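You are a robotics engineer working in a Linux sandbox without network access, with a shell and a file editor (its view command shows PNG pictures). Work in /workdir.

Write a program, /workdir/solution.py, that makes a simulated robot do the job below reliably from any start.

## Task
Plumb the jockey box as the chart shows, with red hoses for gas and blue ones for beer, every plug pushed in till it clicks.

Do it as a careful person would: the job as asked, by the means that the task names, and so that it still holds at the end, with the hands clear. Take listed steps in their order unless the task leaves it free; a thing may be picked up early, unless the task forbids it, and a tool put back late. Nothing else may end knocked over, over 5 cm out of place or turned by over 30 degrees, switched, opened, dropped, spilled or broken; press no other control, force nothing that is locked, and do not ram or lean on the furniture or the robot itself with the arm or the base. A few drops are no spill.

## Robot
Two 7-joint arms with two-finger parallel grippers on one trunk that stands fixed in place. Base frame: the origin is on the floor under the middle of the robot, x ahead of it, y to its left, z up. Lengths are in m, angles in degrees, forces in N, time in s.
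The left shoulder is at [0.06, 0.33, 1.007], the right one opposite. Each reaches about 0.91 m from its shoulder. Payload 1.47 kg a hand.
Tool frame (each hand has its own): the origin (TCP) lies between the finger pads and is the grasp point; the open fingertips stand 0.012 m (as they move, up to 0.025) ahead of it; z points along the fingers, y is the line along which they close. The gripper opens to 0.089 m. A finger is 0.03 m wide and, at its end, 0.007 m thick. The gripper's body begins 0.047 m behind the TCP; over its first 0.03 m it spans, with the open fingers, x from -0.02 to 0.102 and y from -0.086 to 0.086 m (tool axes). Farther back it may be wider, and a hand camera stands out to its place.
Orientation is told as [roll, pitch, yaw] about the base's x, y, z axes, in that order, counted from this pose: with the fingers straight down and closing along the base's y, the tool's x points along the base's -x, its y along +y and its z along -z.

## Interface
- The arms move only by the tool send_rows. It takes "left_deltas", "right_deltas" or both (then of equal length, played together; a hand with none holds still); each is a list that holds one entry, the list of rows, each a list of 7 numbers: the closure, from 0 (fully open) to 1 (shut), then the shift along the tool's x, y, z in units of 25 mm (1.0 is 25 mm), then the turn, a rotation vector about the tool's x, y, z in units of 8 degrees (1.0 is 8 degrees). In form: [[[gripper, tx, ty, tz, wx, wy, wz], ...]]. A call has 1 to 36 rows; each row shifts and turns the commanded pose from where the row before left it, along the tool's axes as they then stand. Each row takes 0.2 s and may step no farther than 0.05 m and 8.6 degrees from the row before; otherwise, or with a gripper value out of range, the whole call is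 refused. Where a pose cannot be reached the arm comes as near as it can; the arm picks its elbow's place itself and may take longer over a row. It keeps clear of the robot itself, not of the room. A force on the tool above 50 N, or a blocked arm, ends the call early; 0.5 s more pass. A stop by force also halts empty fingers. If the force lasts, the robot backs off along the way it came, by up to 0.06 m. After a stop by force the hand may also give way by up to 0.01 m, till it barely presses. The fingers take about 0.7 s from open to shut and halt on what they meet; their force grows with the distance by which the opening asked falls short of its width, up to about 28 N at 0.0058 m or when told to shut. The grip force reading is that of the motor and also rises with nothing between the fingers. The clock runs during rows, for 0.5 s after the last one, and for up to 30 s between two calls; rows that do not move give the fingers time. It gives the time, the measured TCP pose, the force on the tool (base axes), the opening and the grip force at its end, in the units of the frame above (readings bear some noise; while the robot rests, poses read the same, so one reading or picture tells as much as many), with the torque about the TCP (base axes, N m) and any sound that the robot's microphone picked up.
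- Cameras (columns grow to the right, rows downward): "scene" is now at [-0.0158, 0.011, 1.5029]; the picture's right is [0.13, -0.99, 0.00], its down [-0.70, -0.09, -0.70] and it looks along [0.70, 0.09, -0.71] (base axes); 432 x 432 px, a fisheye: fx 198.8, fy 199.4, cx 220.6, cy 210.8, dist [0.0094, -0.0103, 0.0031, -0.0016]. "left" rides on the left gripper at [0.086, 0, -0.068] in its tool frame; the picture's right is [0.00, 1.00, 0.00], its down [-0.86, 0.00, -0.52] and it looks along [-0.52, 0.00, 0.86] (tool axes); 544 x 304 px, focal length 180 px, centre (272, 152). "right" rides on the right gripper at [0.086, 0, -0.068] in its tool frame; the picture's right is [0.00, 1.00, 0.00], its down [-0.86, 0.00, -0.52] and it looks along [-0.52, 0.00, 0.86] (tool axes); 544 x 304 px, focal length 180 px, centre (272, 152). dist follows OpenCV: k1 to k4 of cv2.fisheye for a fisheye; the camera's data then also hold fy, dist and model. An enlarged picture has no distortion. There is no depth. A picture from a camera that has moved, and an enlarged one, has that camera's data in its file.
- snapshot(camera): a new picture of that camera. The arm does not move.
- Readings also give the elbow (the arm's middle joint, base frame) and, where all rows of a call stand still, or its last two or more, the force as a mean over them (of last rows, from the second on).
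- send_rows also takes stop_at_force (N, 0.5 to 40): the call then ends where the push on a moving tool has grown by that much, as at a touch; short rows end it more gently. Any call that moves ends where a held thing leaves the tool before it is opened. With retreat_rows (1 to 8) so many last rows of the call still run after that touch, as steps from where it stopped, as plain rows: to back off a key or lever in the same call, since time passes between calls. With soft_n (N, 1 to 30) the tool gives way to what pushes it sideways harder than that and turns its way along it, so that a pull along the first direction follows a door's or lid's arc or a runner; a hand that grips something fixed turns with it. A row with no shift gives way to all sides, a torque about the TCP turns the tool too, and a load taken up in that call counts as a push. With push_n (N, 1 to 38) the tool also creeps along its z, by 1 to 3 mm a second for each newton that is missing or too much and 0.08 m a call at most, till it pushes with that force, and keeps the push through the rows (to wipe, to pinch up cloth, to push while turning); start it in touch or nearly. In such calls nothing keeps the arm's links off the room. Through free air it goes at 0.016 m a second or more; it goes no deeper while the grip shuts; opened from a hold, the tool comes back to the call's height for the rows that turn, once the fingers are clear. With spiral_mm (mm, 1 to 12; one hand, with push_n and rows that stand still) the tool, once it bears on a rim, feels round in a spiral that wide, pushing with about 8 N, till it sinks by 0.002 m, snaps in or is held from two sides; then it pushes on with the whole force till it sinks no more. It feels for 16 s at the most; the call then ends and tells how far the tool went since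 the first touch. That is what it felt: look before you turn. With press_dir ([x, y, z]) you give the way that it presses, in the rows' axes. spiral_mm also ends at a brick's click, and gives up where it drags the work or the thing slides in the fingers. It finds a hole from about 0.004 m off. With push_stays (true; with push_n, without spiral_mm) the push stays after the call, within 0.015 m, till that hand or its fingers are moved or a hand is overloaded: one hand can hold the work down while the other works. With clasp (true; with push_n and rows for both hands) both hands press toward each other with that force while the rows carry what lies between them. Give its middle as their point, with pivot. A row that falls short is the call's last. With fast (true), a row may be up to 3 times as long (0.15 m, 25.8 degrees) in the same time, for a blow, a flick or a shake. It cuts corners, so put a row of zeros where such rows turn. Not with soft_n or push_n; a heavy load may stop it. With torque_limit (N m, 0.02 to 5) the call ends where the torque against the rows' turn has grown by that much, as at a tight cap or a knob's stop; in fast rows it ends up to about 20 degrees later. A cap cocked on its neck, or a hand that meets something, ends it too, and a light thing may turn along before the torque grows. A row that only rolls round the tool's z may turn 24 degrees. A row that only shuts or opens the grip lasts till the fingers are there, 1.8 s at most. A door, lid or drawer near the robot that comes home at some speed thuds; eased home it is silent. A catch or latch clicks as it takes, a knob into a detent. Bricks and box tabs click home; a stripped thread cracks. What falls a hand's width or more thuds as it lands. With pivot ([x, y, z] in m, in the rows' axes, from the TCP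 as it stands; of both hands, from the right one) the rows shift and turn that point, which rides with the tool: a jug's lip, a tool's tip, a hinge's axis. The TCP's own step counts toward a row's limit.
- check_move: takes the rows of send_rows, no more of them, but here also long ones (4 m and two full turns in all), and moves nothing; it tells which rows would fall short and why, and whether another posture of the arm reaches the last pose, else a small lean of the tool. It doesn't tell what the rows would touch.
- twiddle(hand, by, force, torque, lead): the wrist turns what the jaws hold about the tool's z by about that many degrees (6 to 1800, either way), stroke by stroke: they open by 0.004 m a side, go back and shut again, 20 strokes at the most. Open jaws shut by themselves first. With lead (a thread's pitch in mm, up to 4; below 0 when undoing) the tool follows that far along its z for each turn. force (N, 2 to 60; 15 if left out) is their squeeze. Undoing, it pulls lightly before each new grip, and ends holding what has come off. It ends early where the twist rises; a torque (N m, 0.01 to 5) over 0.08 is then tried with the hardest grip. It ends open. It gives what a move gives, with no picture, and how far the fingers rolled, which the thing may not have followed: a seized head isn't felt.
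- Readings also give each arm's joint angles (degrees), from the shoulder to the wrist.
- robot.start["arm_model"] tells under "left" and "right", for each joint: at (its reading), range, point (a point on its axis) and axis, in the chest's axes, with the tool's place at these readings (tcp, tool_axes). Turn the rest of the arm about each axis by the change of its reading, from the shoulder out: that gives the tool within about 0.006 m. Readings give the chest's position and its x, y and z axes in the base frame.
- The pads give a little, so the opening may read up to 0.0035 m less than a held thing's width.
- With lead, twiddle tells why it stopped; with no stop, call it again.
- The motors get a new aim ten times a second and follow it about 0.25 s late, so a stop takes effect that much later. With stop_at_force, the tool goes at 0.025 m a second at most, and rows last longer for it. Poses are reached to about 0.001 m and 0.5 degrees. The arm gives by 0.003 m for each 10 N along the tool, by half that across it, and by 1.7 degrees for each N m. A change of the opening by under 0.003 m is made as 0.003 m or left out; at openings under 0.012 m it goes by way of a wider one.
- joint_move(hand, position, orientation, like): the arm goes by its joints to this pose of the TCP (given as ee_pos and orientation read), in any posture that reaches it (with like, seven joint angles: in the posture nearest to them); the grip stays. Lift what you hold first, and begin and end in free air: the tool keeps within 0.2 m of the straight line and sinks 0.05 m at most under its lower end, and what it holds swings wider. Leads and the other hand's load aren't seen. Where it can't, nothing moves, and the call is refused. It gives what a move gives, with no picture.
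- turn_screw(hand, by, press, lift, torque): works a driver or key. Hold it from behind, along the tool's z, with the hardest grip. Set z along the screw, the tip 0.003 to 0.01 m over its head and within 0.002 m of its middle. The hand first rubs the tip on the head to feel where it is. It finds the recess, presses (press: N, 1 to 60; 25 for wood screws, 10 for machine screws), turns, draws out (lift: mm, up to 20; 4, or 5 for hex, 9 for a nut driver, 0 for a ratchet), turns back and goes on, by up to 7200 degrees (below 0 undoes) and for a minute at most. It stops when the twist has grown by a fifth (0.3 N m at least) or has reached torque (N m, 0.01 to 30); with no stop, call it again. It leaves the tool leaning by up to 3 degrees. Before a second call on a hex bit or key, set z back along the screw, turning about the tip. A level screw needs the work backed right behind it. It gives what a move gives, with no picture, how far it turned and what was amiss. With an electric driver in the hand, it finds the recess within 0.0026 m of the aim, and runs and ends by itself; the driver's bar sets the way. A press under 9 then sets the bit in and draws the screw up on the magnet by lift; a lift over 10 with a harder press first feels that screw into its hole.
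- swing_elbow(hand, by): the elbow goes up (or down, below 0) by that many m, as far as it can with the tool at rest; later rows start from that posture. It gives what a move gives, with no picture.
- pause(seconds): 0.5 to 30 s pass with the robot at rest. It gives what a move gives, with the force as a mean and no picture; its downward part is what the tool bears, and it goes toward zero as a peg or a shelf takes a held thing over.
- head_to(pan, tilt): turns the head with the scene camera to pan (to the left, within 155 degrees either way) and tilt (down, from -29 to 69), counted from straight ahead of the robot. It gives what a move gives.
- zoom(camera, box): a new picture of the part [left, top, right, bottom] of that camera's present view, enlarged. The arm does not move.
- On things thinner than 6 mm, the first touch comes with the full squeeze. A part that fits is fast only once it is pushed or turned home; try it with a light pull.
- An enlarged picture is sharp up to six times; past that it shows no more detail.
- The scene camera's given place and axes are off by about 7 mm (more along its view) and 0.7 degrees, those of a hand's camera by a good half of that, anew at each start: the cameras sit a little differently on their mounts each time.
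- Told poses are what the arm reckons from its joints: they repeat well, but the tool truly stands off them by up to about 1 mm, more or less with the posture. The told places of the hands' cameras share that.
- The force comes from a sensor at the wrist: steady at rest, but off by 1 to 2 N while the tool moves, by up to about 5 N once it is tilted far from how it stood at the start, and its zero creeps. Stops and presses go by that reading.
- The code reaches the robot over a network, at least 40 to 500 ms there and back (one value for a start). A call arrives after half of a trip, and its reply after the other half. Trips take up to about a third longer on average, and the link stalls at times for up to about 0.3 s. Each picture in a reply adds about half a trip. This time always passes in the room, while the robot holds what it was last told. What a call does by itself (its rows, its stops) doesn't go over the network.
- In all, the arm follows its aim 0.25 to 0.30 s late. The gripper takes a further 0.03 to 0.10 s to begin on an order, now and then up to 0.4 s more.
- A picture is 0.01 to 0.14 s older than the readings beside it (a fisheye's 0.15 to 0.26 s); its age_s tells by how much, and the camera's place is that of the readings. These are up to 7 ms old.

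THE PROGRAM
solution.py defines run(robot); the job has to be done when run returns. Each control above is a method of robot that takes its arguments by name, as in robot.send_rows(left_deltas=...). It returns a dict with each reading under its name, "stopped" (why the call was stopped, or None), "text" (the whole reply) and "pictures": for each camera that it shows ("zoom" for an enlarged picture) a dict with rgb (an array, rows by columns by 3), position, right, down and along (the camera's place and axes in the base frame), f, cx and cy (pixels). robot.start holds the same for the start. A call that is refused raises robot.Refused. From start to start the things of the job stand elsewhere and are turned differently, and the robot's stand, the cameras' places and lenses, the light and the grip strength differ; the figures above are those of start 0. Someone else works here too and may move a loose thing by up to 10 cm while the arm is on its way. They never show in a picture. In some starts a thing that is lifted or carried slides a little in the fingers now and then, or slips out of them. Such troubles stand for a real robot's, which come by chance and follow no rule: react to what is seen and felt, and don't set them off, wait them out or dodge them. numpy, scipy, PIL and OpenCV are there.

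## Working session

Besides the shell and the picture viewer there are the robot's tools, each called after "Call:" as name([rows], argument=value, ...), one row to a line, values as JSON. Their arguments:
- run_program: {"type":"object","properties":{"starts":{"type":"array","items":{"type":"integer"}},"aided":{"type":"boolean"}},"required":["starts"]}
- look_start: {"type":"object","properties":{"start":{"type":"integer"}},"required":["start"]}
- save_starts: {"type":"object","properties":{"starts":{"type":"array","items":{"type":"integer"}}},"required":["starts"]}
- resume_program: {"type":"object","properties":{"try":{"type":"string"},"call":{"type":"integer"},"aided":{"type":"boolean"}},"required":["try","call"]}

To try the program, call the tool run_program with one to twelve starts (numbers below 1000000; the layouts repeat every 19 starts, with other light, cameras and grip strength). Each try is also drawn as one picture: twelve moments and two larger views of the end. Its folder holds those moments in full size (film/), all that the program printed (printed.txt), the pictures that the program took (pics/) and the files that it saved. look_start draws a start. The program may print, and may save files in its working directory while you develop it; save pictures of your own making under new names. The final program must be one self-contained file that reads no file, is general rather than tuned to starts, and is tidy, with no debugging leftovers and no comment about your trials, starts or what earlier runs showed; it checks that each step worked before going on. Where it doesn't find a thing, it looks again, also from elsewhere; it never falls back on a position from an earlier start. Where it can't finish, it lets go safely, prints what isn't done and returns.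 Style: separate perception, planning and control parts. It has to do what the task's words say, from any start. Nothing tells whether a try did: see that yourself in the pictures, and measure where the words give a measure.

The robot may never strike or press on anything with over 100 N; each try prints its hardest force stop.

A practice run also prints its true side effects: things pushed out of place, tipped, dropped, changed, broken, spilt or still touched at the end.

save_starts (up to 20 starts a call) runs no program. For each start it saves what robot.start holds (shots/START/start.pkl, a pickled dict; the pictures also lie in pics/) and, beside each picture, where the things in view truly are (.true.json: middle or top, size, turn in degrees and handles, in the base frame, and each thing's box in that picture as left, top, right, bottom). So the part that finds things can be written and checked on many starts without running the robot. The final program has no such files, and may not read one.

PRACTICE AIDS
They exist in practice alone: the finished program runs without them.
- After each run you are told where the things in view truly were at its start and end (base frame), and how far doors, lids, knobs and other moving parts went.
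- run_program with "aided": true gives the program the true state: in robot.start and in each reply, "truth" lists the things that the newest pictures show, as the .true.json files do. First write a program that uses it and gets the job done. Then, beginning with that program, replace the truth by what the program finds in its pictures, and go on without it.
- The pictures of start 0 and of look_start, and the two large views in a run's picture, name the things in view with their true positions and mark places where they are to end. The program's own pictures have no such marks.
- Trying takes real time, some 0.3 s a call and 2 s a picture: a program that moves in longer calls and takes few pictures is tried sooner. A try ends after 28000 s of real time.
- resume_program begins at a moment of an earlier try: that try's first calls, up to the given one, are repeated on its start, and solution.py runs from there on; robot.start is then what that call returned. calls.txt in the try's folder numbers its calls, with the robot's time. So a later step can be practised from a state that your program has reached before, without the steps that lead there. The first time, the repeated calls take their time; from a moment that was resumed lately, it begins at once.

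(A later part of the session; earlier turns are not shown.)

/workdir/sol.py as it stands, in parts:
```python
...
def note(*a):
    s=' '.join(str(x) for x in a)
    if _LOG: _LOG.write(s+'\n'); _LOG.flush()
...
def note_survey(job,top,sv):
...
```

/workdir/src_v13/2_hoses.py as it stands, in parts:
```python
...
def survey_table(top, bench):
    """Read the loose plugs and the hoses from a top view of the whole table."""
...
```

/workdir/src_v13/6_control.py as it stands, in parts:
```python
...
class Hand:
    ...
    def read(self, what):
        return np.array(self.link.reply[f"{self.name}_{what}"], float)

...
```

```bash
cd /workdir && sed -n 1790,2200p solution.py
```

```text
        lays = Lays.of(line, high, bool(hose.anchor), survey, bench)
        lays = lays.only(np.linalg.norm(lays.lines[:, -1] - line[-1], axis=1) >= least)
        if not grasps or not len(lays.lines):
            continue
        after = (free_end_costs(lays.lines, hose, hose.anchor, survey, bench) if hose.anchor
                 else Outlook(survey, bench, hose, lays).cost())
        lays.costs += upset if high else drag * np.linalg.norm(lays.lines[:, -1] - line[-1], axis=1)
        for grasp in grasps:
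            poses, efforts = lays.holds(grasp, grasp.pose, bench)
            order = np.argsort(after + efforts)
            if grasp.behind > LONG_LEAD and not high:
                order = order[(poses[order, :3] - grasp.pose[:3]) @ heading(grasp.pose[3] + grasp.flip) < 0.1]
            for i in order[[rank for rank in (0, 3, 10, 30, 80) if rank < len(order)]]:
                moves = dict(zip((end, hose.other(end)), np.linalg.norm((lays.lines[i] - line)[[0, -1], :2], axis=1)))
                effort = 0.1 + efforts[i] + 0.4 * grasp.cost
                yield Shift(hose, grasp, poses[i], lays.roots[i] if high else None, after[i], effort, moves)


def lane_plans(hose, pairs, line, survey, bench):
    """Plans in which both hands take a hose by its plugs and lay it along this line."""
    def pose_of(grasp, height, pull):
        (point,), (yaw,) = plugs_on(line[None, ::int(SIDE[grasp.hand])])
        facing = grasp.pose[3] + wrap(yaw + grasp.flip - grasp.pose[3])
        return pose_at(point + height * UP + pull * heading(yaw), facing, grasp.pose[4])

    for grasps in pairs[:6]:
        downs = [[pose_of(grasp, 0.14, -0.008), pose_of(grasp, 0.06, -0.001), pose_of(grasp, 0.012, 0.001)]
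                 for grasp in grasps]
        if all(can_lay(grasp, down, None, survey.strands, bench) for grasp, down in zip(grasps, downs)):
            for lifts in itertools.islice(lifting_ways(hose, grasps, [down[0] for down in downs], survey, bench), 1):
                yield [Errand(grasp, lift + down[1:], down[-1:]) for grasp, lift, down in zip(grasps, lifts, downs)]


# ---- A hose under a keg --------------------------------------------------------------

# Tipped by so many radians, a keg lets a plug pass under its middle and is still far from falling over.
MOST_TILT = 0.35
# It is tipped back and a little inward, about a line like that along which the other hand draws the hose.
TILT_SKEW = 0.23


@dataclass
class Tipping:
    """How a hand takes a keg by the block on its top, and the arc from upright on which it tips it back."""
    hand: str
    keg: Fixture
    approach: list
    arc: list
    back: list
    upright: np.ndarray

    @property
    def waypoints(self):
        """Those that have to be in reach; from there on the hand goes as far as it can."""
        return self.approach + self.back[:4] + self.arc[:1]


def tipping_of(keg, hand, pitch, bench):
    lean, height = bench.lean_of(keg), KINDS["keg"][2]
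    fall = heading(bearing(keg.back) - SIDE[hand] * TILT_SKEW)
    hinge, start = np.cross(UP, fall), pose_at(keg.middle, bearing(keg.back) + SIDE[hand] * np.pi / 2, pitch)
    pivot = keg.middle + turn(lean * hinge) @ (KEG_RADIUS * fall - height * UP)
    grip = KEG_BLOCK_OFFSET * keg.back - KEG_RADIUS * fall + (height - 0.021 + fingertip_drop(start, 0)) * UP

    def holding(angle):
        return pose_like(pivot + turn(angle * hinge) @ grip, turn(angle * hinge) @ axes_at(*start[3:]), start)

    angles, over = np.linspace(0, MOST_TILT, 21), moved(holding(lean), 0.06 * UP)
    return Tipping(hand, keg, [aloft(over, hand, bench), over, holding(lean)], [holding(angle) for angle in angles],
                   [holding(angle) for angle in angles if angle > lean],
                   pivot + (keg.points - pivot) @ turn(lean * hinge))


def keg_on(hose, bench):
    """The keg that stands on a hose, pinches it with its rim or hides one of its plugs, if any."""
    unclear = [hose.path_from(end)[0] for end in hose.free_ends if end is None or end.score < 0.85]
    suspects = ((hose.path, 0.003 + 0.002 * min(bench.snags, 2)), (unclear, 0.025))
    return next((keg for keg in bench.kegs for points, room in suspects
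                 if any(np.linalg.norm((point - keg.middle)[:2]) < KEG_RADIUS + room for point in points)), None)


def unpinning_plans(hose, keg, survey, bench):
    """Plans in which one hand tips a keg and the other draws the hose out from under it, low if it can."""
    stuck = min(hose.ends, key=lambda end: np.linalg.norm(hose.path_from(end)[0] - keg.middle))
    line, (near, far) = hose.line(stuck), HANDS if keg.middle[1] > 0 else HANDS[::-1]
    away = np.linalg.norm((line - keg.middle)[:, :2], axis=1)
    covered = arc_lengths(line)[away < max(KEG_RADIUS, away.min()) + 0.02][-1]
    tippings = [tipping_of(keg, near, pitch, bench) for pitch in (1.3, 0.6)]
    shifts = shifts_by(hose, hose.other(stuck), survey, bench, [far], covered)
    for shift in sorted(shifts, key=lambda shift: shift.after + shift.effort + (shift.root is not None)):
        for errand, in shift.plans(survey.strands, survey, bench):
            yield from ([replace(errand, tipping=tipping)] for tipping in tippings)


# ---- What to do next -----------------------------------------------------------------

def hanging_ends(hose, bench):
    """The ends of a hose that stick out over the table's edge."""
    return [end for end in hose.free_ends if bench.inside(hose.line(end)[2:8]).min() < 0]


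def safe_shifts(hose, survey, bench):
    """The shifts of a hose; one that hangs over the table's edge is taken by that end or else drawn away from there."""
    hanging = hanging_ends(hose, bench)
    for end in hose.free_ends:
        far_tip = hose.line(end)[-1]
        for shift in shifts_by(hose, end, survey, bench):
            if end in hanging or not hanging:
                yield shift
            elif bench.inside(far_tip + shift.pose[:3] - shift.grasp.pose[:3]) > bench.inside(far_tip) + 0.06:
                yield replace(shift, effort=shift.effort + 2)


def shifting_options(hose, now, survey, bench):
    """Costs, hands and plans of the shifts that make the job easier than it is `now`, or at least move a plug
    that cannot be taken.

    The gain is doubtful where the hose drags others along or is held far from its plug.
    """
    stuck = [end for end in hose.free_ends if not free_grasps(end, FOR_SOCKET["box"], survey, bench)]
    doubt = 0.1 + 0.2 * ramp(contact(hose.line(hose.ends[0])[None], hose, survey)[0], 0, 0.3)
    for shift in safe_shifts(hose, survey, bench):
        gain = now - shift.after
        if gain > 0.06 or any(shift.moves[end] > 0.06 for end in stuck or hose.free_ends):
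            surcharge = gain * (doubt + shift.grasp.behind) if gain > 0.06 else 0.5 if stuck else 1.2
            cost = shift.after + shift.effort + surcharge
            yield cost, shift.grasp.hand, shift.plans(survey.strands, survey, bench)
            if shift.root is None and len(survey.strands):
                yield cost + 0.25, shift.grasp.hand, shift.plans(low_ones(survey.strands, bench), survey, bench)


def lane_options(hose, now, survey, bench):
    """The same for both hands, which lay the whole hose just where they mean to."""
    pairs = grasp_pairs(hose, HANDS, [FOR_PLUG_SHIFT] * 2, survey, bench)
    lays = pairs and Lays.lanes(hose, survey, bench)
    if lays and len(lays.lines):
        after = Outlook(survey, bench, hose, lays).cost()
        costs = after + lays.costs + 0.12 + 1.3 * upset_by(hose, survey) + 0.2 * sum(grasp.cost for grasp in pairs[0])
        for i in np.argsort(costs)[:200:5]:
            if after[i] < now - 0.06:
                yield costs[i], "both", lane_plans(hose, pairs, lays.lines[i], survey, bench)


def best_first(options):
    return (plan for _, some in sorted(options, key=lambda option: option[0]) for plan in itertools.islice(some, 10))


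class Planner:
    """Offers plans, and grows wary of shifting hoses about in ways that have not made the job easier."""

    def __init__(self, bench):
        self.bench, self.done, self.easiest, self.flops = bench, 0, np.inf, []

    def take_stock(self, survey, last_plan):
        done, cost = sum(socket.filled for socket in self.bench.sockets), Outlook(survey, self.bench).cost()[0]
        if done > self.done:
            self.done, self.easiest, self.flops = done, np.inf, []
        if last_plan and cost > self.easiest - 0.06:
            self.flops.append((last_plan[0].grasp.colour, "both" if len(last_plan) > 1 else last_plan[0].grasp.hand))
        self.easiest = min(self.easiest, cost)

    def warily(self, hose, options):
        return [(cost + 0.12 * len(self.flops) + 0.12 * self.flops.count((hose.colour, hand)), plans)
                for cost, hand, plans in options]

    def urgent_plans(self, survey):
        """The plans for a hose that hangs over the table's edge, is plugged in at one end only or lies under a keg."""
        bench = self.bench
        for hose in survey.hoses:
            if hanging_ends(hose, bench) and not hose.anchor and not keg_on(hose, bench):
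                options = shifting_options(hose, Outlook(survey, bench).cost()[0], survey, bench)
                yield from itertools.islice(best_first(self.warily(hose, options)), 20)
        for hose in survey.hoses:
            if hose.anchor:
                end = hose.other(hose.anchor)
                yield from one_handed_plans(hose, end, bench.keg_socket(hose.anchor), survey, bench)
                now = free_end_costs(hose.line(end)[None], hose, hose.anchor, survey, bench)[0]
                options = shifting_options(hose, now, survey, bench)
                yield from itertools.islice(best_first(self.warily(hose, options)), 20)
            elif keg_on(hose, bench):
                yield from itertools.islice(unpinning_plans(hose, keg_on(hose, bench), survey, bench), 20)

    def usual_plans(self, survey, free):
        """The plans for these hoses, those first that leave the easiest job.

        A hose for which a plan exists is easier to get at than it looks.
        """
        bench, outlook, options = self.bench, Outlook(survey, self.bench), []
        for (hose, panel), (cost,) in outlook.beginnings().items():
            if hose in free:
                cost += 0.7 * upset_by(hose, survey) - 0.5 * outlook.access(hose, set(outlook.hoses) - {hose}, ())[0]
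                options += [(cost, two_handed_plans(hose, panel, survey, bench)),
                            (cost + 0.2, relay_plans(hose, panel, survey, bench))]
                options += [(cost + 4, one_handed_plans(hose, end, panel, survey, bench)) for end in hose.ends]
        for hose, kind in itertools.product(free, (lane_options, shifting_options)):
            options += self.warily(hose, kind(hose, outlook.cost()[0], survey, bench))
        return itertools.islice(best_first(options), 100)

    def plans(self, survey, last_plan=None):
        """Every plan worth trying, the best first; the last ones may push a finished hose aside or tug at a keg."""
        self.take_stock(survey, last_plan)
        loose = [hose for hose in survey.hoses if not hose.anchor]
        for seen in [survey] + [replace(survey, strands=NOTHING)] * bool(len(survey.strands)):
            yield from self.urgent_plans(seen)
            yield from self.usual_plans(seen, [hose for hose in loose if not keg_on(hose, self.bench)])
        yield from self.usual_plans(survey, [hose for hose in loose if keg_on(hose, self.bench)])

# ======================================================================================
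# Control
# ======================================================================================

FULL_OPENING = 0.0888
PARK_POSTURE = (40, -65, -30, 130, -30, 110, -115)
CAMERA_PLACE = np.array([0.086, 0.0, -0.068])
CAMERA_AXES = np.array([[0.0, 1.0, 0.0], [-0.855, 0.0, -0.519], [-0.519, 0.0, 0.855]]).T


class Link:
    """Gives the robot its orders and keeps the newest readings."""

    def __init__(self, robot):
        self.robot, self.reply, self.clicks = robot, robot.start, 0

    def order(self, control, **arguments):
        try:
            self.reply = getattr(self.robot, control)(**arguments)
        except self.robot.Refused as refusal:
            raise Trouble(f"the robot refused a move ({refusal})")
        self.clicks += "snap" in self.reply["text"] or "click" in self.reply["text"]

    @property
    def stopped(self):
        return self.reply["stopped"]

    @property
    def touched(self):
        """Whether the last move was ended by a force."""
        return "force" in (self.stopped or "")


class Hand:
    """One arm with its gripper and its camera."""

    def __init__(self, link, name):
        self.link, self.robot, self.name = link, link.robot, name
        self.pose, self.closure = park_pose(name), 0.0
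        self.mount = np.zeros(6)

    def read(self, what):
        return np.array(self.link.reply[f"{self.name}_{what}"], float)

    @property
    def tool(self):
        turned = Rotation.from_euler("xyz", self.read("orientation"), degrees=True).as_matrix()
        return self.read("ee_pos"), turned @ FINGERS_DOWN

    @property
    def point(self):
        """The measured place of the point between the fingertips."""
        tcp, axes = self.tool
        return tcp + axes @ HOLD_POINT

    @property
    def force(self):
        return self.read("ft_force")

    @property
    def load(self):
        return np.array([self.force, self.read("torque")])

    @property
    def holds_plug(self):
        return 0.0135 < self.read("width") < 0.0195

    @property
    def holds_hose(self):
        return 0.002 < self.read("width") < 0.0105

    @property
    def here(self):
        """The measured pose; `pose` is the one last asked for."""
        return pose_like(self.point, self.tool[1] @ FINGERS_DOWN, self.pose)

    @property
    def is_stretched(self):
        """Whether the elbow is so nearly straight that it could soon snap through."""
        return self.read("joint angles")[3] < 31

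    @property
    def is_parked(self):
        return np.linalg.norm(self.point - park_pose(self.name)[:3]) < 0.02

    def rows(self, poses, start=None):
        (tcp, axes), rows = self.tool if start is None else tool_of(start), []
        for next_tcp, next_axes in zip(*tool_of(poses)):
            shift, twist = (next_tcp - tcp) @ axes / 0.025, np.degrees(rotvec_of(axes.T @ next_axes)) / 8
            rows.append([self.closure, *shift.tolist(), *twist.tolist()])
            tcp, axes = next_tcp, next_axes
        return rows

    def send(self, rows, **options):
        send_together([self], [rows], **options)

    def reaches(self, waypoints):
        """Whether the arm could pass through these poses from where it is."""
        poses = through(self.pose, waypoints, step=0.3, twist=0.6)
        try:
            answer = self.robot.check_move(**{f"{self.name}_deltas": [self.rows(poses)]})
        except self.robot.Refused as refusal:
            return False
        return "every row is in reach" in answer["text"]

    def first_in_reach(self, ways):
        return next((way for way in ways if self.reaches(way)), None)

    def distances(self, poses):
        """How far the hand is from each of these poses, turns counted in."""
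        (tcp, axes), (tcps, all_axes) = self.tool, tool_of(poses)
        return np.linalg.norm(tcps - tcp, axis=1) + 0.1 * np.linalg.norm(all_axes - axes, axis=(1, 2))

    def move(self, *waypoints, **options):
        return move_together([self], [waypoints], **options)

    def nudge(self, shift, twist=np.zeros(3)):
        """Shift and turn the hand's aim a little, whatever it presses on."""
        axes = self.tool[1]
        self.send([[self.closure, *(shift @ axes / 0.025).tolist(), *(np.degrees(twist @ axes) / 8).tolist()]])

    def bear(self, *poses, **options):
        """Lead the hand's aim on through these poses, which lie close together, however a load bends the arm."""
        self.send(self.rows(np.array(poses), self.pose), **options)
        self.pose = poses[-1]

    def go(self, *waypoints, **options):
        if not self.move(*waypoints, **options):
            raise Trouble(f"the {self.name} hand was stopped on its way")

    def jaws(self, opening):
        self.closure = float(np.clip(1 - opening / FULL_OPENING, 0, 1))
        self.send([[self.closure] + [0.0] * 6])

    def settle_in_park(self):
        """Go by the joints to the waiting posture."""
        self.pose = park_pose(self.name)
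        tcp, axes = tool_of(self.pose)
        angles = Rotation.from_matrix(axes @ FINGERS_DOWN).as_euler("xyz", degrees=True)
        self.link.order("joint_move", hand=self.name, position=tcp.tolist(), orientation=angles.tolist(),
                        like=list(PARK_POSTURE))

    def raw_view(self, points=None, margin=0.03):
        """A picture from the hand's camera, enlarged round these points if any are given."""
        if points is None:
            return View.of(self.robot.snapshot(camera=self.name)["pictures"][self.name])
        tcp, axes = self.tool
        camera = View(None, tcp + axes @ CAMERA_PLACE, axes @ CAMERA_AXES, 180.0, np.array([272.0, 152.0]))
        pixels = camera.project(points)
        spare = margin * camera.f / np.linalg.norm(np.mean(points, 0) - camera.position)
        half = np.clip(np.max((np.ptp(pixels, axis=0) / 2 + spare) / camera.centre), 1 / 6, 1) * camera.centre
        middle = np.clip((pixels.min(0) + pixels.max(0)) / 2, half, 2 * camera.centre - half)
        box = np.round(np.r_[middle - half, middle + half]).astype(int).tolist()
        return View.of(self.robot.zoom(camera=self.name, box=box)["pictures"]["zoom"])

    def view(self, points=None, margin=0.03):
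        return self.raw_view(points, margin).corrected(self.mount)


def send_together(hands, rows, **options):
    hands[0].link.order("send_rows", **{f"{hand.name}_deltas": [some] for hand, some in zip(hands, rows)}, **options)


def move_together(hands, ways, step=0.035, **options):
    """Take the hands through their waypoints in step; True if nothing stopped them on the way."""
    poses = through(np.array([hand.here for hand in hands]), np.swapaxes(ways, 0, 1), step=step)
    for first in range(0, len(poses), 36):
        parts = np.swapaxes(poses[first:first + 36], 0, 1)
        send_together(hands, [hand.rows(part) for hand, part in zip(hands, parts)], **options)
        away = np.max([hand.distances(part) for hand, part in zip(hands, parts)], axis=0)
        arrived = away[-1] < 0.02 and not hands[0].link.stopped
        for hand, part in zip(hands, parts):
            hand.pose = part[-1 if arrived else away.argmin()]
        if not arrived:
            return False
    return True


class Head:
    """The scene camera, which looks the table over in enlarged tiles."""
    TILES = [(x, y) for y in (-0.31, 0.13) for x in (-0.88, -0.44, 0, 0.44, 0.88)]
    ANGLES = [(0, 57), (10, 53), (-10, 53), (0, 62)]

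    def __init__(self, robot):
        self.robot, self.lens = robot, robot.start["pictures"]["scene"]
        self.mount, self.angles = np.zeros(6), itertools.cycle(self.ANGLES)

    def take_next_angle(self):
        pan, tilt = next(self.angles)
        self.robot.head_to(pan=pan, tilt=tilt)
        self.robot.pause(seconds=0.5)

    def pixel(self, x, y):
        """Where the fisheye shows the direction (x, y, 1) of the camera's frame."""
        lens, slope = self.lens, np.hypot(x, y) + 1e-9
        angle = np.arctan(slope)
        angle *= 1 + sum(k * angle ** (2 * i + 2) for i, k in enumerate(lens["dist"]))
        return lens["cx"] + lens["f"] * angle * x / slope, lens["cy"] + lens["fy"] * angle * y / slope

    def tile(self, x, y, half=0.23):
        box = [self.pixel(x - half, y)[0], self.pixel(x, y - half)[1],
               self.pixel(x + half, y)[0], self.pixel(x, y + half)[1]]
        return View.of(self.robot.zoom(camera="scene", box=[round(edge) for edge in box])["pictures"]["zoom"])
```

```bash
cd /workdir && sed -n 2200,2616p solution.py
```

```text
    def raw_views(self):
        return [self.tile(x, y) for x, y in self.TILES]

    def views(self):
        return [view.corrected(self.mount) for view in self.raw_views()]


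# ======================================================================================
# The job
# ======================================================================================

USUAL_TABLE = 0.74
MOST_ROUNDS = 60
WIDE_OPENING = 0.08
# A pull on a finished hose with more than this many newtons could rock its keg.
GENTLE = 6
START_GAP = 0.005
PUSHES = np.r_[13:25:2, 25:31:0.6]
PULLS = -np.minimum(4 + np.arange(24), 14)
# How far the hand turns, in radians, for each newton metre that bends a plug in its socket.
BENDING_GIVE = 0.05
SEARCH = 0.001 * np.array([(0, 0), (0, 1.8), (0, -1.8), (2, 0), (-2, 0), (0, 3.6), (0, -3.6),
                           (2, 2.5), (-2, 2.5), (2, -2.5), (-2, -2.5)])
ROCKING = np.radians([(0, 0.5, 0), (0, 0, 0.3), (0, -0.5, 0), (0, 0, -0.3)])


class Job:
    def __init__(self, robot):
        self.link, self.head, self.bench = Link(robot), Head(robot), None
        self.hands = {name: Hand(self.link, name) for name in HANDS}

    # ---- Getting to know the bench ----

    def find_bench(self):
        """Look from one angle after another till all the fixtures show; give the pictures in which they do."""
        for _ in Head.ANGLES:
            self.head.take_next_angle()
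            tiles = self.head.raw_views()
            fixtures, table = find_fixtures(table_view(tiles, USUAL_TABLE))
            if sorted(fixture.kind for fixture in fixtures) == ["box", "keg", "keg", "regulator"]:
                self.bench = Bench(table, fixtures)
                return tiles
        raise Trouble("the two kegs, the regulator and the box were not all found")

    def look_round(self):
        """Measure the sockets and the cameras' mounts, and read which drink each socket is for."""
        tiles, sightings = self.find_bench(), []
        bench, fixtures = self.bench, self.bench.fixtures
        for tile in tiles:
            rings = find_rings(tile)
            sightings += [("scene", tile, fixture, match_rings(tile, rings, fixture, [0, 1], 0.012))
                          for fixture in fixtures]
        for hand in self.hands.values():
            sightings += self.tour(hand)
        sightings = [sighting for sighting in sightings if sighting[3] is not None]
        mounts = adjust(sightings, fixtures)
        self.head.mount = mounts["scene"]
        for name, hand in self.hands.items():
            hand.mount = mounts[name]
        bench.table = float(np.median([fixture.middle[2] - KINDS[fixture.kind][2] for fixture in fixtures]))
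        top = table_view([tile.corrected(self.head.mount) for tile in tiles], bench.table)
        bench.colour, bench.outline = find_table(top, bench.table, fixtures)
        for keg, drink in zip(sorted(bench.kegs, key=lambda keg: greenness(top, keg)), DRINKS):
            keg.drinks = (drink, drink)
        for fixture in fixtures:
            if fixture.kind != "keg":
                close_by = [view.corrected(mounts[camera]) for camera, view, seen, _ in sightings
                            if seen is fixture and camera in HANDS]
                fixture.drinks = read_panel([top] + close_by, fixture)
        bench.sockets = [Socket(fixture, index) for fixture in fixtures for index in (0, 1)]

    def tour(self, hand):
        """Show a hand's camera the nearest keg and panel from several sides."""
        sightings, side = [], SIDE[hand.name]
        keg, panel = (max((fixture for fixture in self.bench.fixtures if (fixture.kind == "keg") == is_keg),
                          key=lambda fixture: side * fixture.middle[1]) for is_keg in (True, False))
        stops = [(keg, pose_at(keg.middle + [-0.02, 0, 0.15], side * np.radians(yaw), np.radians(pitch)))
                 for yaw, pitch in ((190, 13), (100, 18), (95, 75), (135, 75))]
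        for yaw, rise in ((45, 0.15), (0, 0.09)):
            yaw = bearing(panel.back) + side * np.radians(yaw)
            stops.append((panel, pose_at(panel.middle - 0.2 * heading(yaw) + rise * UP, yaw, -0.2)))
        for fixture, pose in stops:
            ways = ([pose], [aloft(pose, hand.name, self.bench), pose])
            way = hand.first_in_reach(way for way in ways if way_is_clear([hand.pose] + way, self.bench, 0.04))
            if way is not None:
                hand.go(*way)
                view = hand.raw_view(fixture.points, 0.07)
                sightings.append((hand.name, view, fixture, match_rings(view, find_rings(view), fixture, [0, 1], 0.06)))
        self.withdraw(hand)
        return sightings

    def look_over(self):
        top = table_view(self.head.views(), self.bench.table)
        check_sockets(top, self.bench)
        follow_fixtures(top, self.bench)
        survey = survey_table(top, self.bench)
        return survey

    def choose(self, plans):
        """The first of these plans that the arms can follow."""
        for plan in plans:
            ways = [(errand.grasp.hand, errand.waypoints) for errand in plan]
            ways += [(errand.tipping.hand, errand.tipping.waypoints) for errand in plan if errand.tipping]
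            if all(self.hands[name].reaches(way) for name, way in ways):
                return plan
        return None

    # ---- Getting away ----

    def shed(self, hand, pull):
        """Get rid of a hose that has caught on the hand and pulls it this way: give way, point the camera
        along the pull so that the hose slides off it, and draw back."""
        hand.move(moved(hand.here, 0.04 * pull), stop_at_force=10)
        pose = hand.here
        yaw = min((bearing(-pull) + 2 * np.pi * turns for turns in (-1, 0, 1)),
                  key=lambda yaw: (not can_face(yaw, hand.name), abs(yaw - pose[3])))
        pose = pose_at(np.r_[pose[:2], max(pose[2], self.bench.table + 0.12)], yaw, -0.7)
        way = [pose, moved(pose, 0.08 * heading(yaw) + 0.03 * UP)]
        if way_is_clear([hand.here] + way, self.bench):
            hand.move(*way, stop_at_force=10)

    def withdraw(self, hand):
        """Feel the way up and over to the waiting place."""
        park, rest = park_pose(hand.name), hand.force
        for _ in range(5):
            top = aloft(hand.pose, hand.name, self.bench)
            ways = ([top, park], [top, np.r_[park[:3], top[3:]]], [np.r_[top[:3], hand.pose[3:]]])
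            if hand.move(*(hand.first_in_reach(ways) or ways[-1]), stop_at_force=8) or not self.link.touched:
                break
            self.shed(hand, unit(hand.force - rest))
        hand.settle_in_park()

    def leave(self, hand, opening):
        """Let go, back off along the fingers and go to wait."""
        if not hand.is_parked:
            hand.jaws(opening)
            hand.move(moved(hand.here, -0.08 * hand.tool[1][:, 2]), stop_at_force=8)
            self.withdraw(hand)

    # ---- Taking hold ----

    def sight(self, hand, grasp):
        """Look at a plug or hose from close by and say at which pose to take it."""
        point, yaw = grasp.pose[:3], grasp.pose[3]
        view = hand.view([point], 0.045)
        if grasp.plug:
            plug = plug_near(view, point, bearing(grasp.plug.axis), grasp.colour, self.bench)
            found = plug and (plug.at(HOLD_DISTANCE), yaw + wrap(bearing(plug.axis) - bearing(grasp.plug.axis)))
        else:
            found = hose_near(view, point, yaw, grasp.colour)
        if found:
            return pose_at(*found, *grasp.pose[4:])
        if self.bench.missed(grasp.pose):
            return grasp.pose
        raise Trouble(f"the {grasp.colour} hose does not show where it was seen")

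    def on_table(self, hand, pose):
        """The pose at which the fingertips, as they stand, would touch the table astride this grasp."""
        return moved(pose, (self.bench.table + fingertip_drop(pose, hand.read("width")) - pose[2]) * rising(pose))

    def touch_table(self, hand, pose):
        """Lower the hand, which is nearly there, till the fingertips just touch the table."""
        low, rest = self.on_table(hand, pose), hand.force[2]
        for _ in range(9):
            hand.nudge(np.r_[0.5 * (low[:2] - hand.point[:2]), -0.001])
            if hand.force[2] - rest > 1.3:
                break
        if abs(hand.point[2] - low[2]) > 0.004:
            raise Trouble("the fingertips did not come down on the table")
        hand.nudge((0.0005 + 0.0003 * (hand.force[2] - rest)) * UP)

    def take(self, hand, grasp):
        hand.jaws(grasp.opening)
        hand.go(grasp.approach[0])
        hand.go(*grasp.approach[1:], stop_at_force=8)
        pose = self.sight(hand, grasp)
        low = self.on_table(hand, pose)
        hand.go(moved(low, 0.024 * rising(pose)), stop_at_force=8)
        if not hand.move(moved(low, 0.0035 * rising(pose)), step=0.003, stop_at_force=4):
            hand.go(moved(low, 0.022 * rising(pose)))
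            hand.jaws(2 * (BODY_RADIUS if grasp.plug else HOSE_RADIUS) + 0.004)
            hand.go(moved(low, 0.0035 * rising(pose)), step=0.003, stop_at_force=4)
        self.touch_table(hand, pose)
        if abs(pose[5]) > 0.2:
            hand.jaws(2 * BODY_RADIUS + 0.003)
            self.touch_table(hand, pose)
        hand.jaws(0)
        if not (hand.holds_plug if grasp.plug else hand.holds_hose):
            raise Trouble("the fingers did not close on the plug or hose alone")
        return Grip.at(pose, hand.point[2] - self.bench.table)

    # ---- Plugging in ----

    def line_up(self, hand, socket, grip):
        """Look at the plug in the fingers and at its socket; give the pose with the tip before the hole."""
        if not hand.holds_plug:
            raise Trouble("the plug has slipped out of the fingers")
        inward = socket.fixture.inward
        view = hand.view([hand.point, socket.point], 0.025)
        axes = hand.tool[1] @ FINGERS_DOWN @ turn([0, grip.lean, 0])
        shift, tilt, plug_fit = find_held_plug(view, socket.colour, hand.point + axes @ grip.middle, axes)
        point, ring_fit = locate_ring(view, socket.point, inward, socket.colour, 0.014)
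        if ring_fit < 0.4:
            raise Trouble(f"{socket} is not where it was seen")
        grip = grip.slipped(shift + [0, 0, 0.0005], tilt)
        start = moved(grip.pose_before(socket, hand.pose, START_GAP), point - socket.point)
        home = moved(start, (START_GAP + STEM_END) * inward)
        if plug_fit < 0.12 or not way_is_clear([start, home], self.bench, -0.002):
            raise Trouble("the plug has slipped in the fingers")
        return start

    def ease_along(self, hand, socket, aim, rest, pushes):
        """Push a plug along its socket with these forces in turn, and yield its depth after each.

        The hand gives way to what pushes the plug sideways or bends it, and rocks it, so that it cannot wedge.
        """
        inward, frame, trim = socket.fixture.inward, plug_axes(aim, socket), np.zeros(3)
        for count, push in enumerate(pushes):
            (force, torque), (tcp, axes) = hand.load - rest, hand.tool
            lever = tcp - hand.point + HOLD_DISTANCE * inward - 0.008 * inward
            trim = np.clip(trim + BENDING_GIVE * (torque + np.cross(lever, force)) @ frame * [0, 1, 1], -0.09, 0.09)
            rocking = ROCKING[count % 4] * np.clip(count - 3, 0, 5)
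            twist = 0.8 * rotvec_of(turn(frame @ (trim + rocking)) @ tool_of(aim)[1] @ axes.T)
            advance = np.clip(0.0007 * (push + force @ inward), -0.003, 0.003)
            hand.nudge(advance * inward + 0.0003 * (force - inward * (force @ inward)) + np.cross(twist, lever), twist)
            yield (hand.point - aim[:3]) @ inward - START_GAP

    def press_in(self, hand, socket, aim, rest):
        """Push on till the plug clicks home or will not go farther; False if it has not moved at all."""
        clicks, depths = self.link.clicks, []
        for depth in self.ease_along(hand, socket, aim, rest, PUSHES):
            depths.append(depth)
            socket.filled, progress = self.link.clicks > clicks, depth - depths[0]
            if socket.filled or progress > STEM_END + 0.003 or (len(depths) > 6 and progress < 0.001):
                break
        hand.nudge(0.0004 * (hand.force - rest[0]))
        return progress >= 0.001

    def draw_out(self, hand, socket, aim, rest):
        """Work a plug that has not clicked out of its socket; False if it sticks."""
        return any(depth < 0.004 for depth in self.ease_along(hand, socket, aim, rest, PULLS))

    def feel_in(self, hand, socket, start, rest):
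        """Feel for the hole round where it was seen and press the plug in; unless it clicks, draw it out again."""
        inward, face = socket.fixture.inward, 0.0
        for left, up in SEARCH:
            aim = moved(start, plug_axes(start, socket) @ [0, left, up])
            hand.go(moved(aim, -0.007 * inward), step=0.005, stop_at_force=8)
            hand.move(aim, step=0.004, stop_at_force=6)
            hand.move(moved(aim, (START_GAP + face + 0.008) * inward), step=0.0016, stop_at_force=9)
            depth = (hand.point - aim[:3]) @ inward - START_GAP
            in_hole = hand.holds_plug and depth > face + 0.0025 and self.press_in(hand, socket, aim, rest)
            for _ in range(3):
                if in_hole and not socket.filled and not self.draw_out(hand, socket, aim, rest):
                    self.press_in(hand, socket, aim, rest)
                else:
                    break
            if socket.filled:
                return
            hand.move(moved(aim, -0.003 * inward), step=0.004, stop_at_force=15)
            if in_hole or not hand.holds_plug:
                return
            face = depth

    def push_home(self, hand, socket, grip):
        standoff, rest = hand.pose, hand.load
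        for _ in range(4):
            self.feel_in(hand, socket, self.line_up(hand, socket, grip), rest)
            if socket.filled:
                return
            hand.go(standoff, step=0.005, stop_at_force=15)
        raise Trouble(f"no click at {socket}")

    # ---- Carrying ----

    def go_back(self, hands, ways):
        """Lead the hands back along these ways from where they have come to."""
        nearest = int(np.argmin(hands[0].distances(np.array(ways[0]))))
        return move_together(hands, [way[nearest::-1] for way in ways], stop_at_force=10)

    def set_down(self, hand):
        low = np.r_[hand.pose[:2], self.bench.table + fingertip_drop(hand.pose, 0) + 0.002, hand.pose[3:]]
        hand.move(low, step=0.004, stop_at_force=4)

    def put_back(self, errands):
        """Lay a hose back to where it lay."""
        hands = [self.hands[errand.grasp.hand] for errand in errands]
        if hands:
            self.go_back(hands, [[errand.grasp.above(0.015)] + errand.lift for errand in errands])
        for hand in hands:
            self.set_down(hand)

    def put_aside(self, errand, anchor, survey):
        """Lay down the free end of a hose that is plugged in at `anchor`."""
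        hand = self.hands[errand.grasp.hand]
        way = hand.first_in_reach(ways_aside(errand.grasp, hand.pose, anchor, survey, self.bench))
        if way:
            hand.move(*way, stop_at_force=10)
        self.set_down(hand)

    def tug(self, hand, way):
        """Draw a hose this way; where it catches, ease back a little and pull again."""
        poses = through(hand.pose, way, step=0.02)
        for _ in range(4):
            if hand.move(*poses, stop_at_force=8):
                return
            poses = poses[max(np.argmin(hand.distances(poses)) - 1, 0):]
        raise Trouble("the hose is caught under the keg")

    def deliver(self, hand, errand, grip):
        try:
            if errand.tipping:
                self.tug(hand, errand.carry)
            else:
                hand.go(*errand.carry, stop_at_force=10 if errand.socket else GENTLE)
            if errand.socket:
                self.push_home(hand, errand.socket, grip)
            else:
                self.set_down(hand)
        except Trouble:
            self.bench.misses.append(errand.carry[-1])
            self.go_back([hand], [errand.lift[-1:] + errand.carry])
            raise

    @contextmanager
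    def tipped(self, tipping):
        """Hold a keg tipped back for a while, if the errand asks for that."""
        if tipping is None:
            yield
            return
        hand = self.hands[tipping.hand]
        hand.jaws(WIDE_OPENING)
        hand.go(tipping.approach[0])
        hand.go(*tipping.approach[1:], step=0.01, stop_at_force=8)
        hand.jaws(0)
        try:
            if abs(hand.read("width") - KEG_BLOCK_DEPTH) > 0.006:
                raise Trouble("the fingers did not close on the keg's top")
            for pose in tipping.back:
                if hand.is_stretched or np.linalg.norm(hand.force) > 22:
                    break
                hand.bear(pose)
            yield
            tipping.keg.points = tipping.upright
        finally:
            hand.bear(*tipping.arc[np.argmin(hand.distances(np.array(tipping.arc)))::-1], stop_at_force=12)
            self.leave(hand, WIDE_OPENING)

    def carry_out(self, plan, survey):
        hands, grips, under_way = [self.hands[errand.grasp.hand] for errand in plan], [], []
        try:
            for hand, busy in zip(hands, plan):
                grips.append(self.take(hand, busy.grasp))
            under_way = list(plan)
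            if not move_together(hands, [errand.lift for errand in plan], stop_at_force=GENTLE):
                raise Trouble("the hose could not be lifted")
            for hand, busy, grip in zip(hands, plan, grips):
                with self.tipped(busy.tipping):
                    self.deliver(hand, busy, grip)
                under_way.remove(busy)
                self.leave(hand, busy.grasp.opening)
        except Trouble as trouble:
            print(f"{trouble}; trying again")
            self.bench.misses.append(busy.grasp.pose)
            holding = [errand for errand in under_way if self.hands[errand.grasp.hand].read("width") > 0.002]
            self.bench.snags += bool(holding)
            if holding and plan[0].socket and plan[0].socket.filled:
                self.put_aside(holding[0], plan[0].socket, survey)
            else:
                self.put_back(holding)
            for hand, errand in zip(hands, plan):
                self.leave(hand, errand.grasp.opening)

    # ---- The whole job ----

    def let_go(self):
        for hand in self.hands.values():
            with suppress(Trouble):
                self.leave(hand, max(hand.read("width"), PLUG_OPENINGS[0]))

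    def plumb(self):
        """Look, plan and act, again and again, till every socket has its plug."""
        planner, plan, blanks = Planner(self.bench), None, 0
        for _ in range(MOST_ROUNDS):
            survey = self.look_over()
            if all(socket.filled for socket in self.bench.sockets) or blanks > len(Head.ANGLES):
                break
            plan = self.choose(planner.plans(survey, plan))
            blanks = 0 if plan else blanks + 1
            if plan is None:
                self.bench.misses.clear()
                self.head.take_next_angle()
                continue
            with suppress(Trouble):
                self.carry_out(plan, survey)
            self.let_go()

    def work(self):
        for hand in self.hands.values():
            hand.settle_in_park()
        self.look_round()
        self.plumb()
        left_over = [str(socket) for socket in self.bench.sockets if not socket.filled]
        if left_over:
            raise Trouble("no plug is in " + ", ".join(left_over))


def run(robot):
    job = Job(robot)
    try:
        job.work()
        print("All four hoses are plugged in, each plug with a click.")
    except Trouble as trouble:
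        if job.bench:
            job.let_go()
        print(f"The jockey box is not fully plumbed: {trouble}.")
```

```bash
cd /workdir && grep -n -A3 'Refused as refusal' src/6_control.py; grep -n -B1 -A3 'survey = survey_table' src/7_job.py; grep -c '#DEV' src/*.py; for f in src/*.py; do echo "$f head: $(head -3 $f | cat -A | cut -c1-40 | tr '\n' '|') tail: $(tail -2 $f | cat -A | cut -c1-40| tr '\n' '|')"; done
```

```text
21:        except self.robot.Refused as refusal:
22-            raise Trouble(f"the robot refused a move ({refusal})")
23-        self.clicks += "snap" in self.reply["text"] or "click" in self.reply["text"]
24-
--
103:        except self.robot.Refused as refusal:
104-            note("   refused", refusal)  #DEV
105-            return False
106-        if "every row is in reach" not in answer["text"]: note("   check", len(poses), answer["text"][:300])  #DEV
91-        follow_fixtures(top, self.bench)
92:        survey = survey_table(top, self.bench)
93-        note_survey(self, top, survey)  #DEV
94-        return survey
95-
src/0_head.py:0
src/1_perception.py:0
src/2_hoses.py:0
src/3_bench.py:1
src/4_model.py:0
src/5_plans.py:1
src/6_control.py:3
src/7_job.py:17
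src/0_head.py head: """Plumb the jockey box: regulator -red-|$|The file has four parts: perception (pic| tail:     return np.clip((x - low) / (high - l|$|
src/1_perception.py head: $|# ======================================|# Perception$| tail:                              + 0.6 * (be|    return best[0, :3], best[0, 3], floa|
src/2_hoses.py head: $|# ---- Hoses ---------------------------|$| tail:     clutter = np.vstack([top.at_height(s|    return Survey(plugs, hoses, find_cro|
src/3_bench.py head: $|@dataclass$|class Bench:$| tail:     near = (np.linalg.norm(points - poin|    return points[near].mean(0), yaw + t|
src/4_model.py head: $|$|# ======================================| tail:     beside = across[np.abs(along) < 0.01|    return np.array([np.min(side * besid|
src/5_plans.py head: $|$|# ---- Taking hold ---------------------| tail:             yield from self.usual_plans(|        yield from self.usual_plans(surv|
src/6_control.py head: $|# ======================================|# Control$| tail:     def views(self):$|        return [view.corrected(self.moun|
src/7_job.py head: $|$|# ======================================| tail:             job.let_go()$|        print(f"The jockey box is not fu|
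```

```bash
cd /workdir && python - <<'E'
import re
def sub(f,a,b):
    s=open(f).read(); assert s.count(a)==1,(f,a); open(f,'w').write(s.replace(a,b))
sub('src/6_control.py','''        except self.robot.Refused as refusal:
            note("   refused", refusal)  #DEV
''','''        except self.robot.Refused:
''')
sub('src/7_job.py','''        survey = survey_table(top, self.bench)
        note_survey(self, top, survey)  #DEV
        return survey
''','''        survey = survey_table(top, self.bench); note_survey(self, top, survey); return survey  #DEV
        return survey_table(top, self.bench)
''')
for f in ('src/2_hoses.py','src/6_control.py'):
    s=open(f).read(); open(f,'w').write('\n'+s)
s=open('src/3_bench.py').read()
open('src/3_bench.py','w').write('\n\n# ---- The bench as a whole ------------------------------------------------------------\n'+s)
E
python mk.py final && python -m py_compile solution.py && python unused.py; python - <<'E'
import ast,re
s=open('/workdir/solution.py').read(); L=s.split('\n')
# two blank lines before each top-level def/class
for n in ast.parse(s).body:
    if isinstance(n,(ast.FunctionDef,ast.ClassDef)):
        i=min([n.lineno]+[d.lineno for d in n.decorator_list])-1
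        if not (L[i-1]=='' and (L[i-2]=='' or L[i-2].startswith('#'))): print(i+1,L[i])
print([i+1 for i,l in enumerate(L) if l!=l.rstrip() or len(l)>120], '\n\n\n\n' in s)
E
cp solution.py final_v13.py; md5sum solution.py
```

```text
unused arg ways_to_keg start
undefined set()
[] False
be10ee73b3a941f6cad93f4634257cc4  solution.py
```

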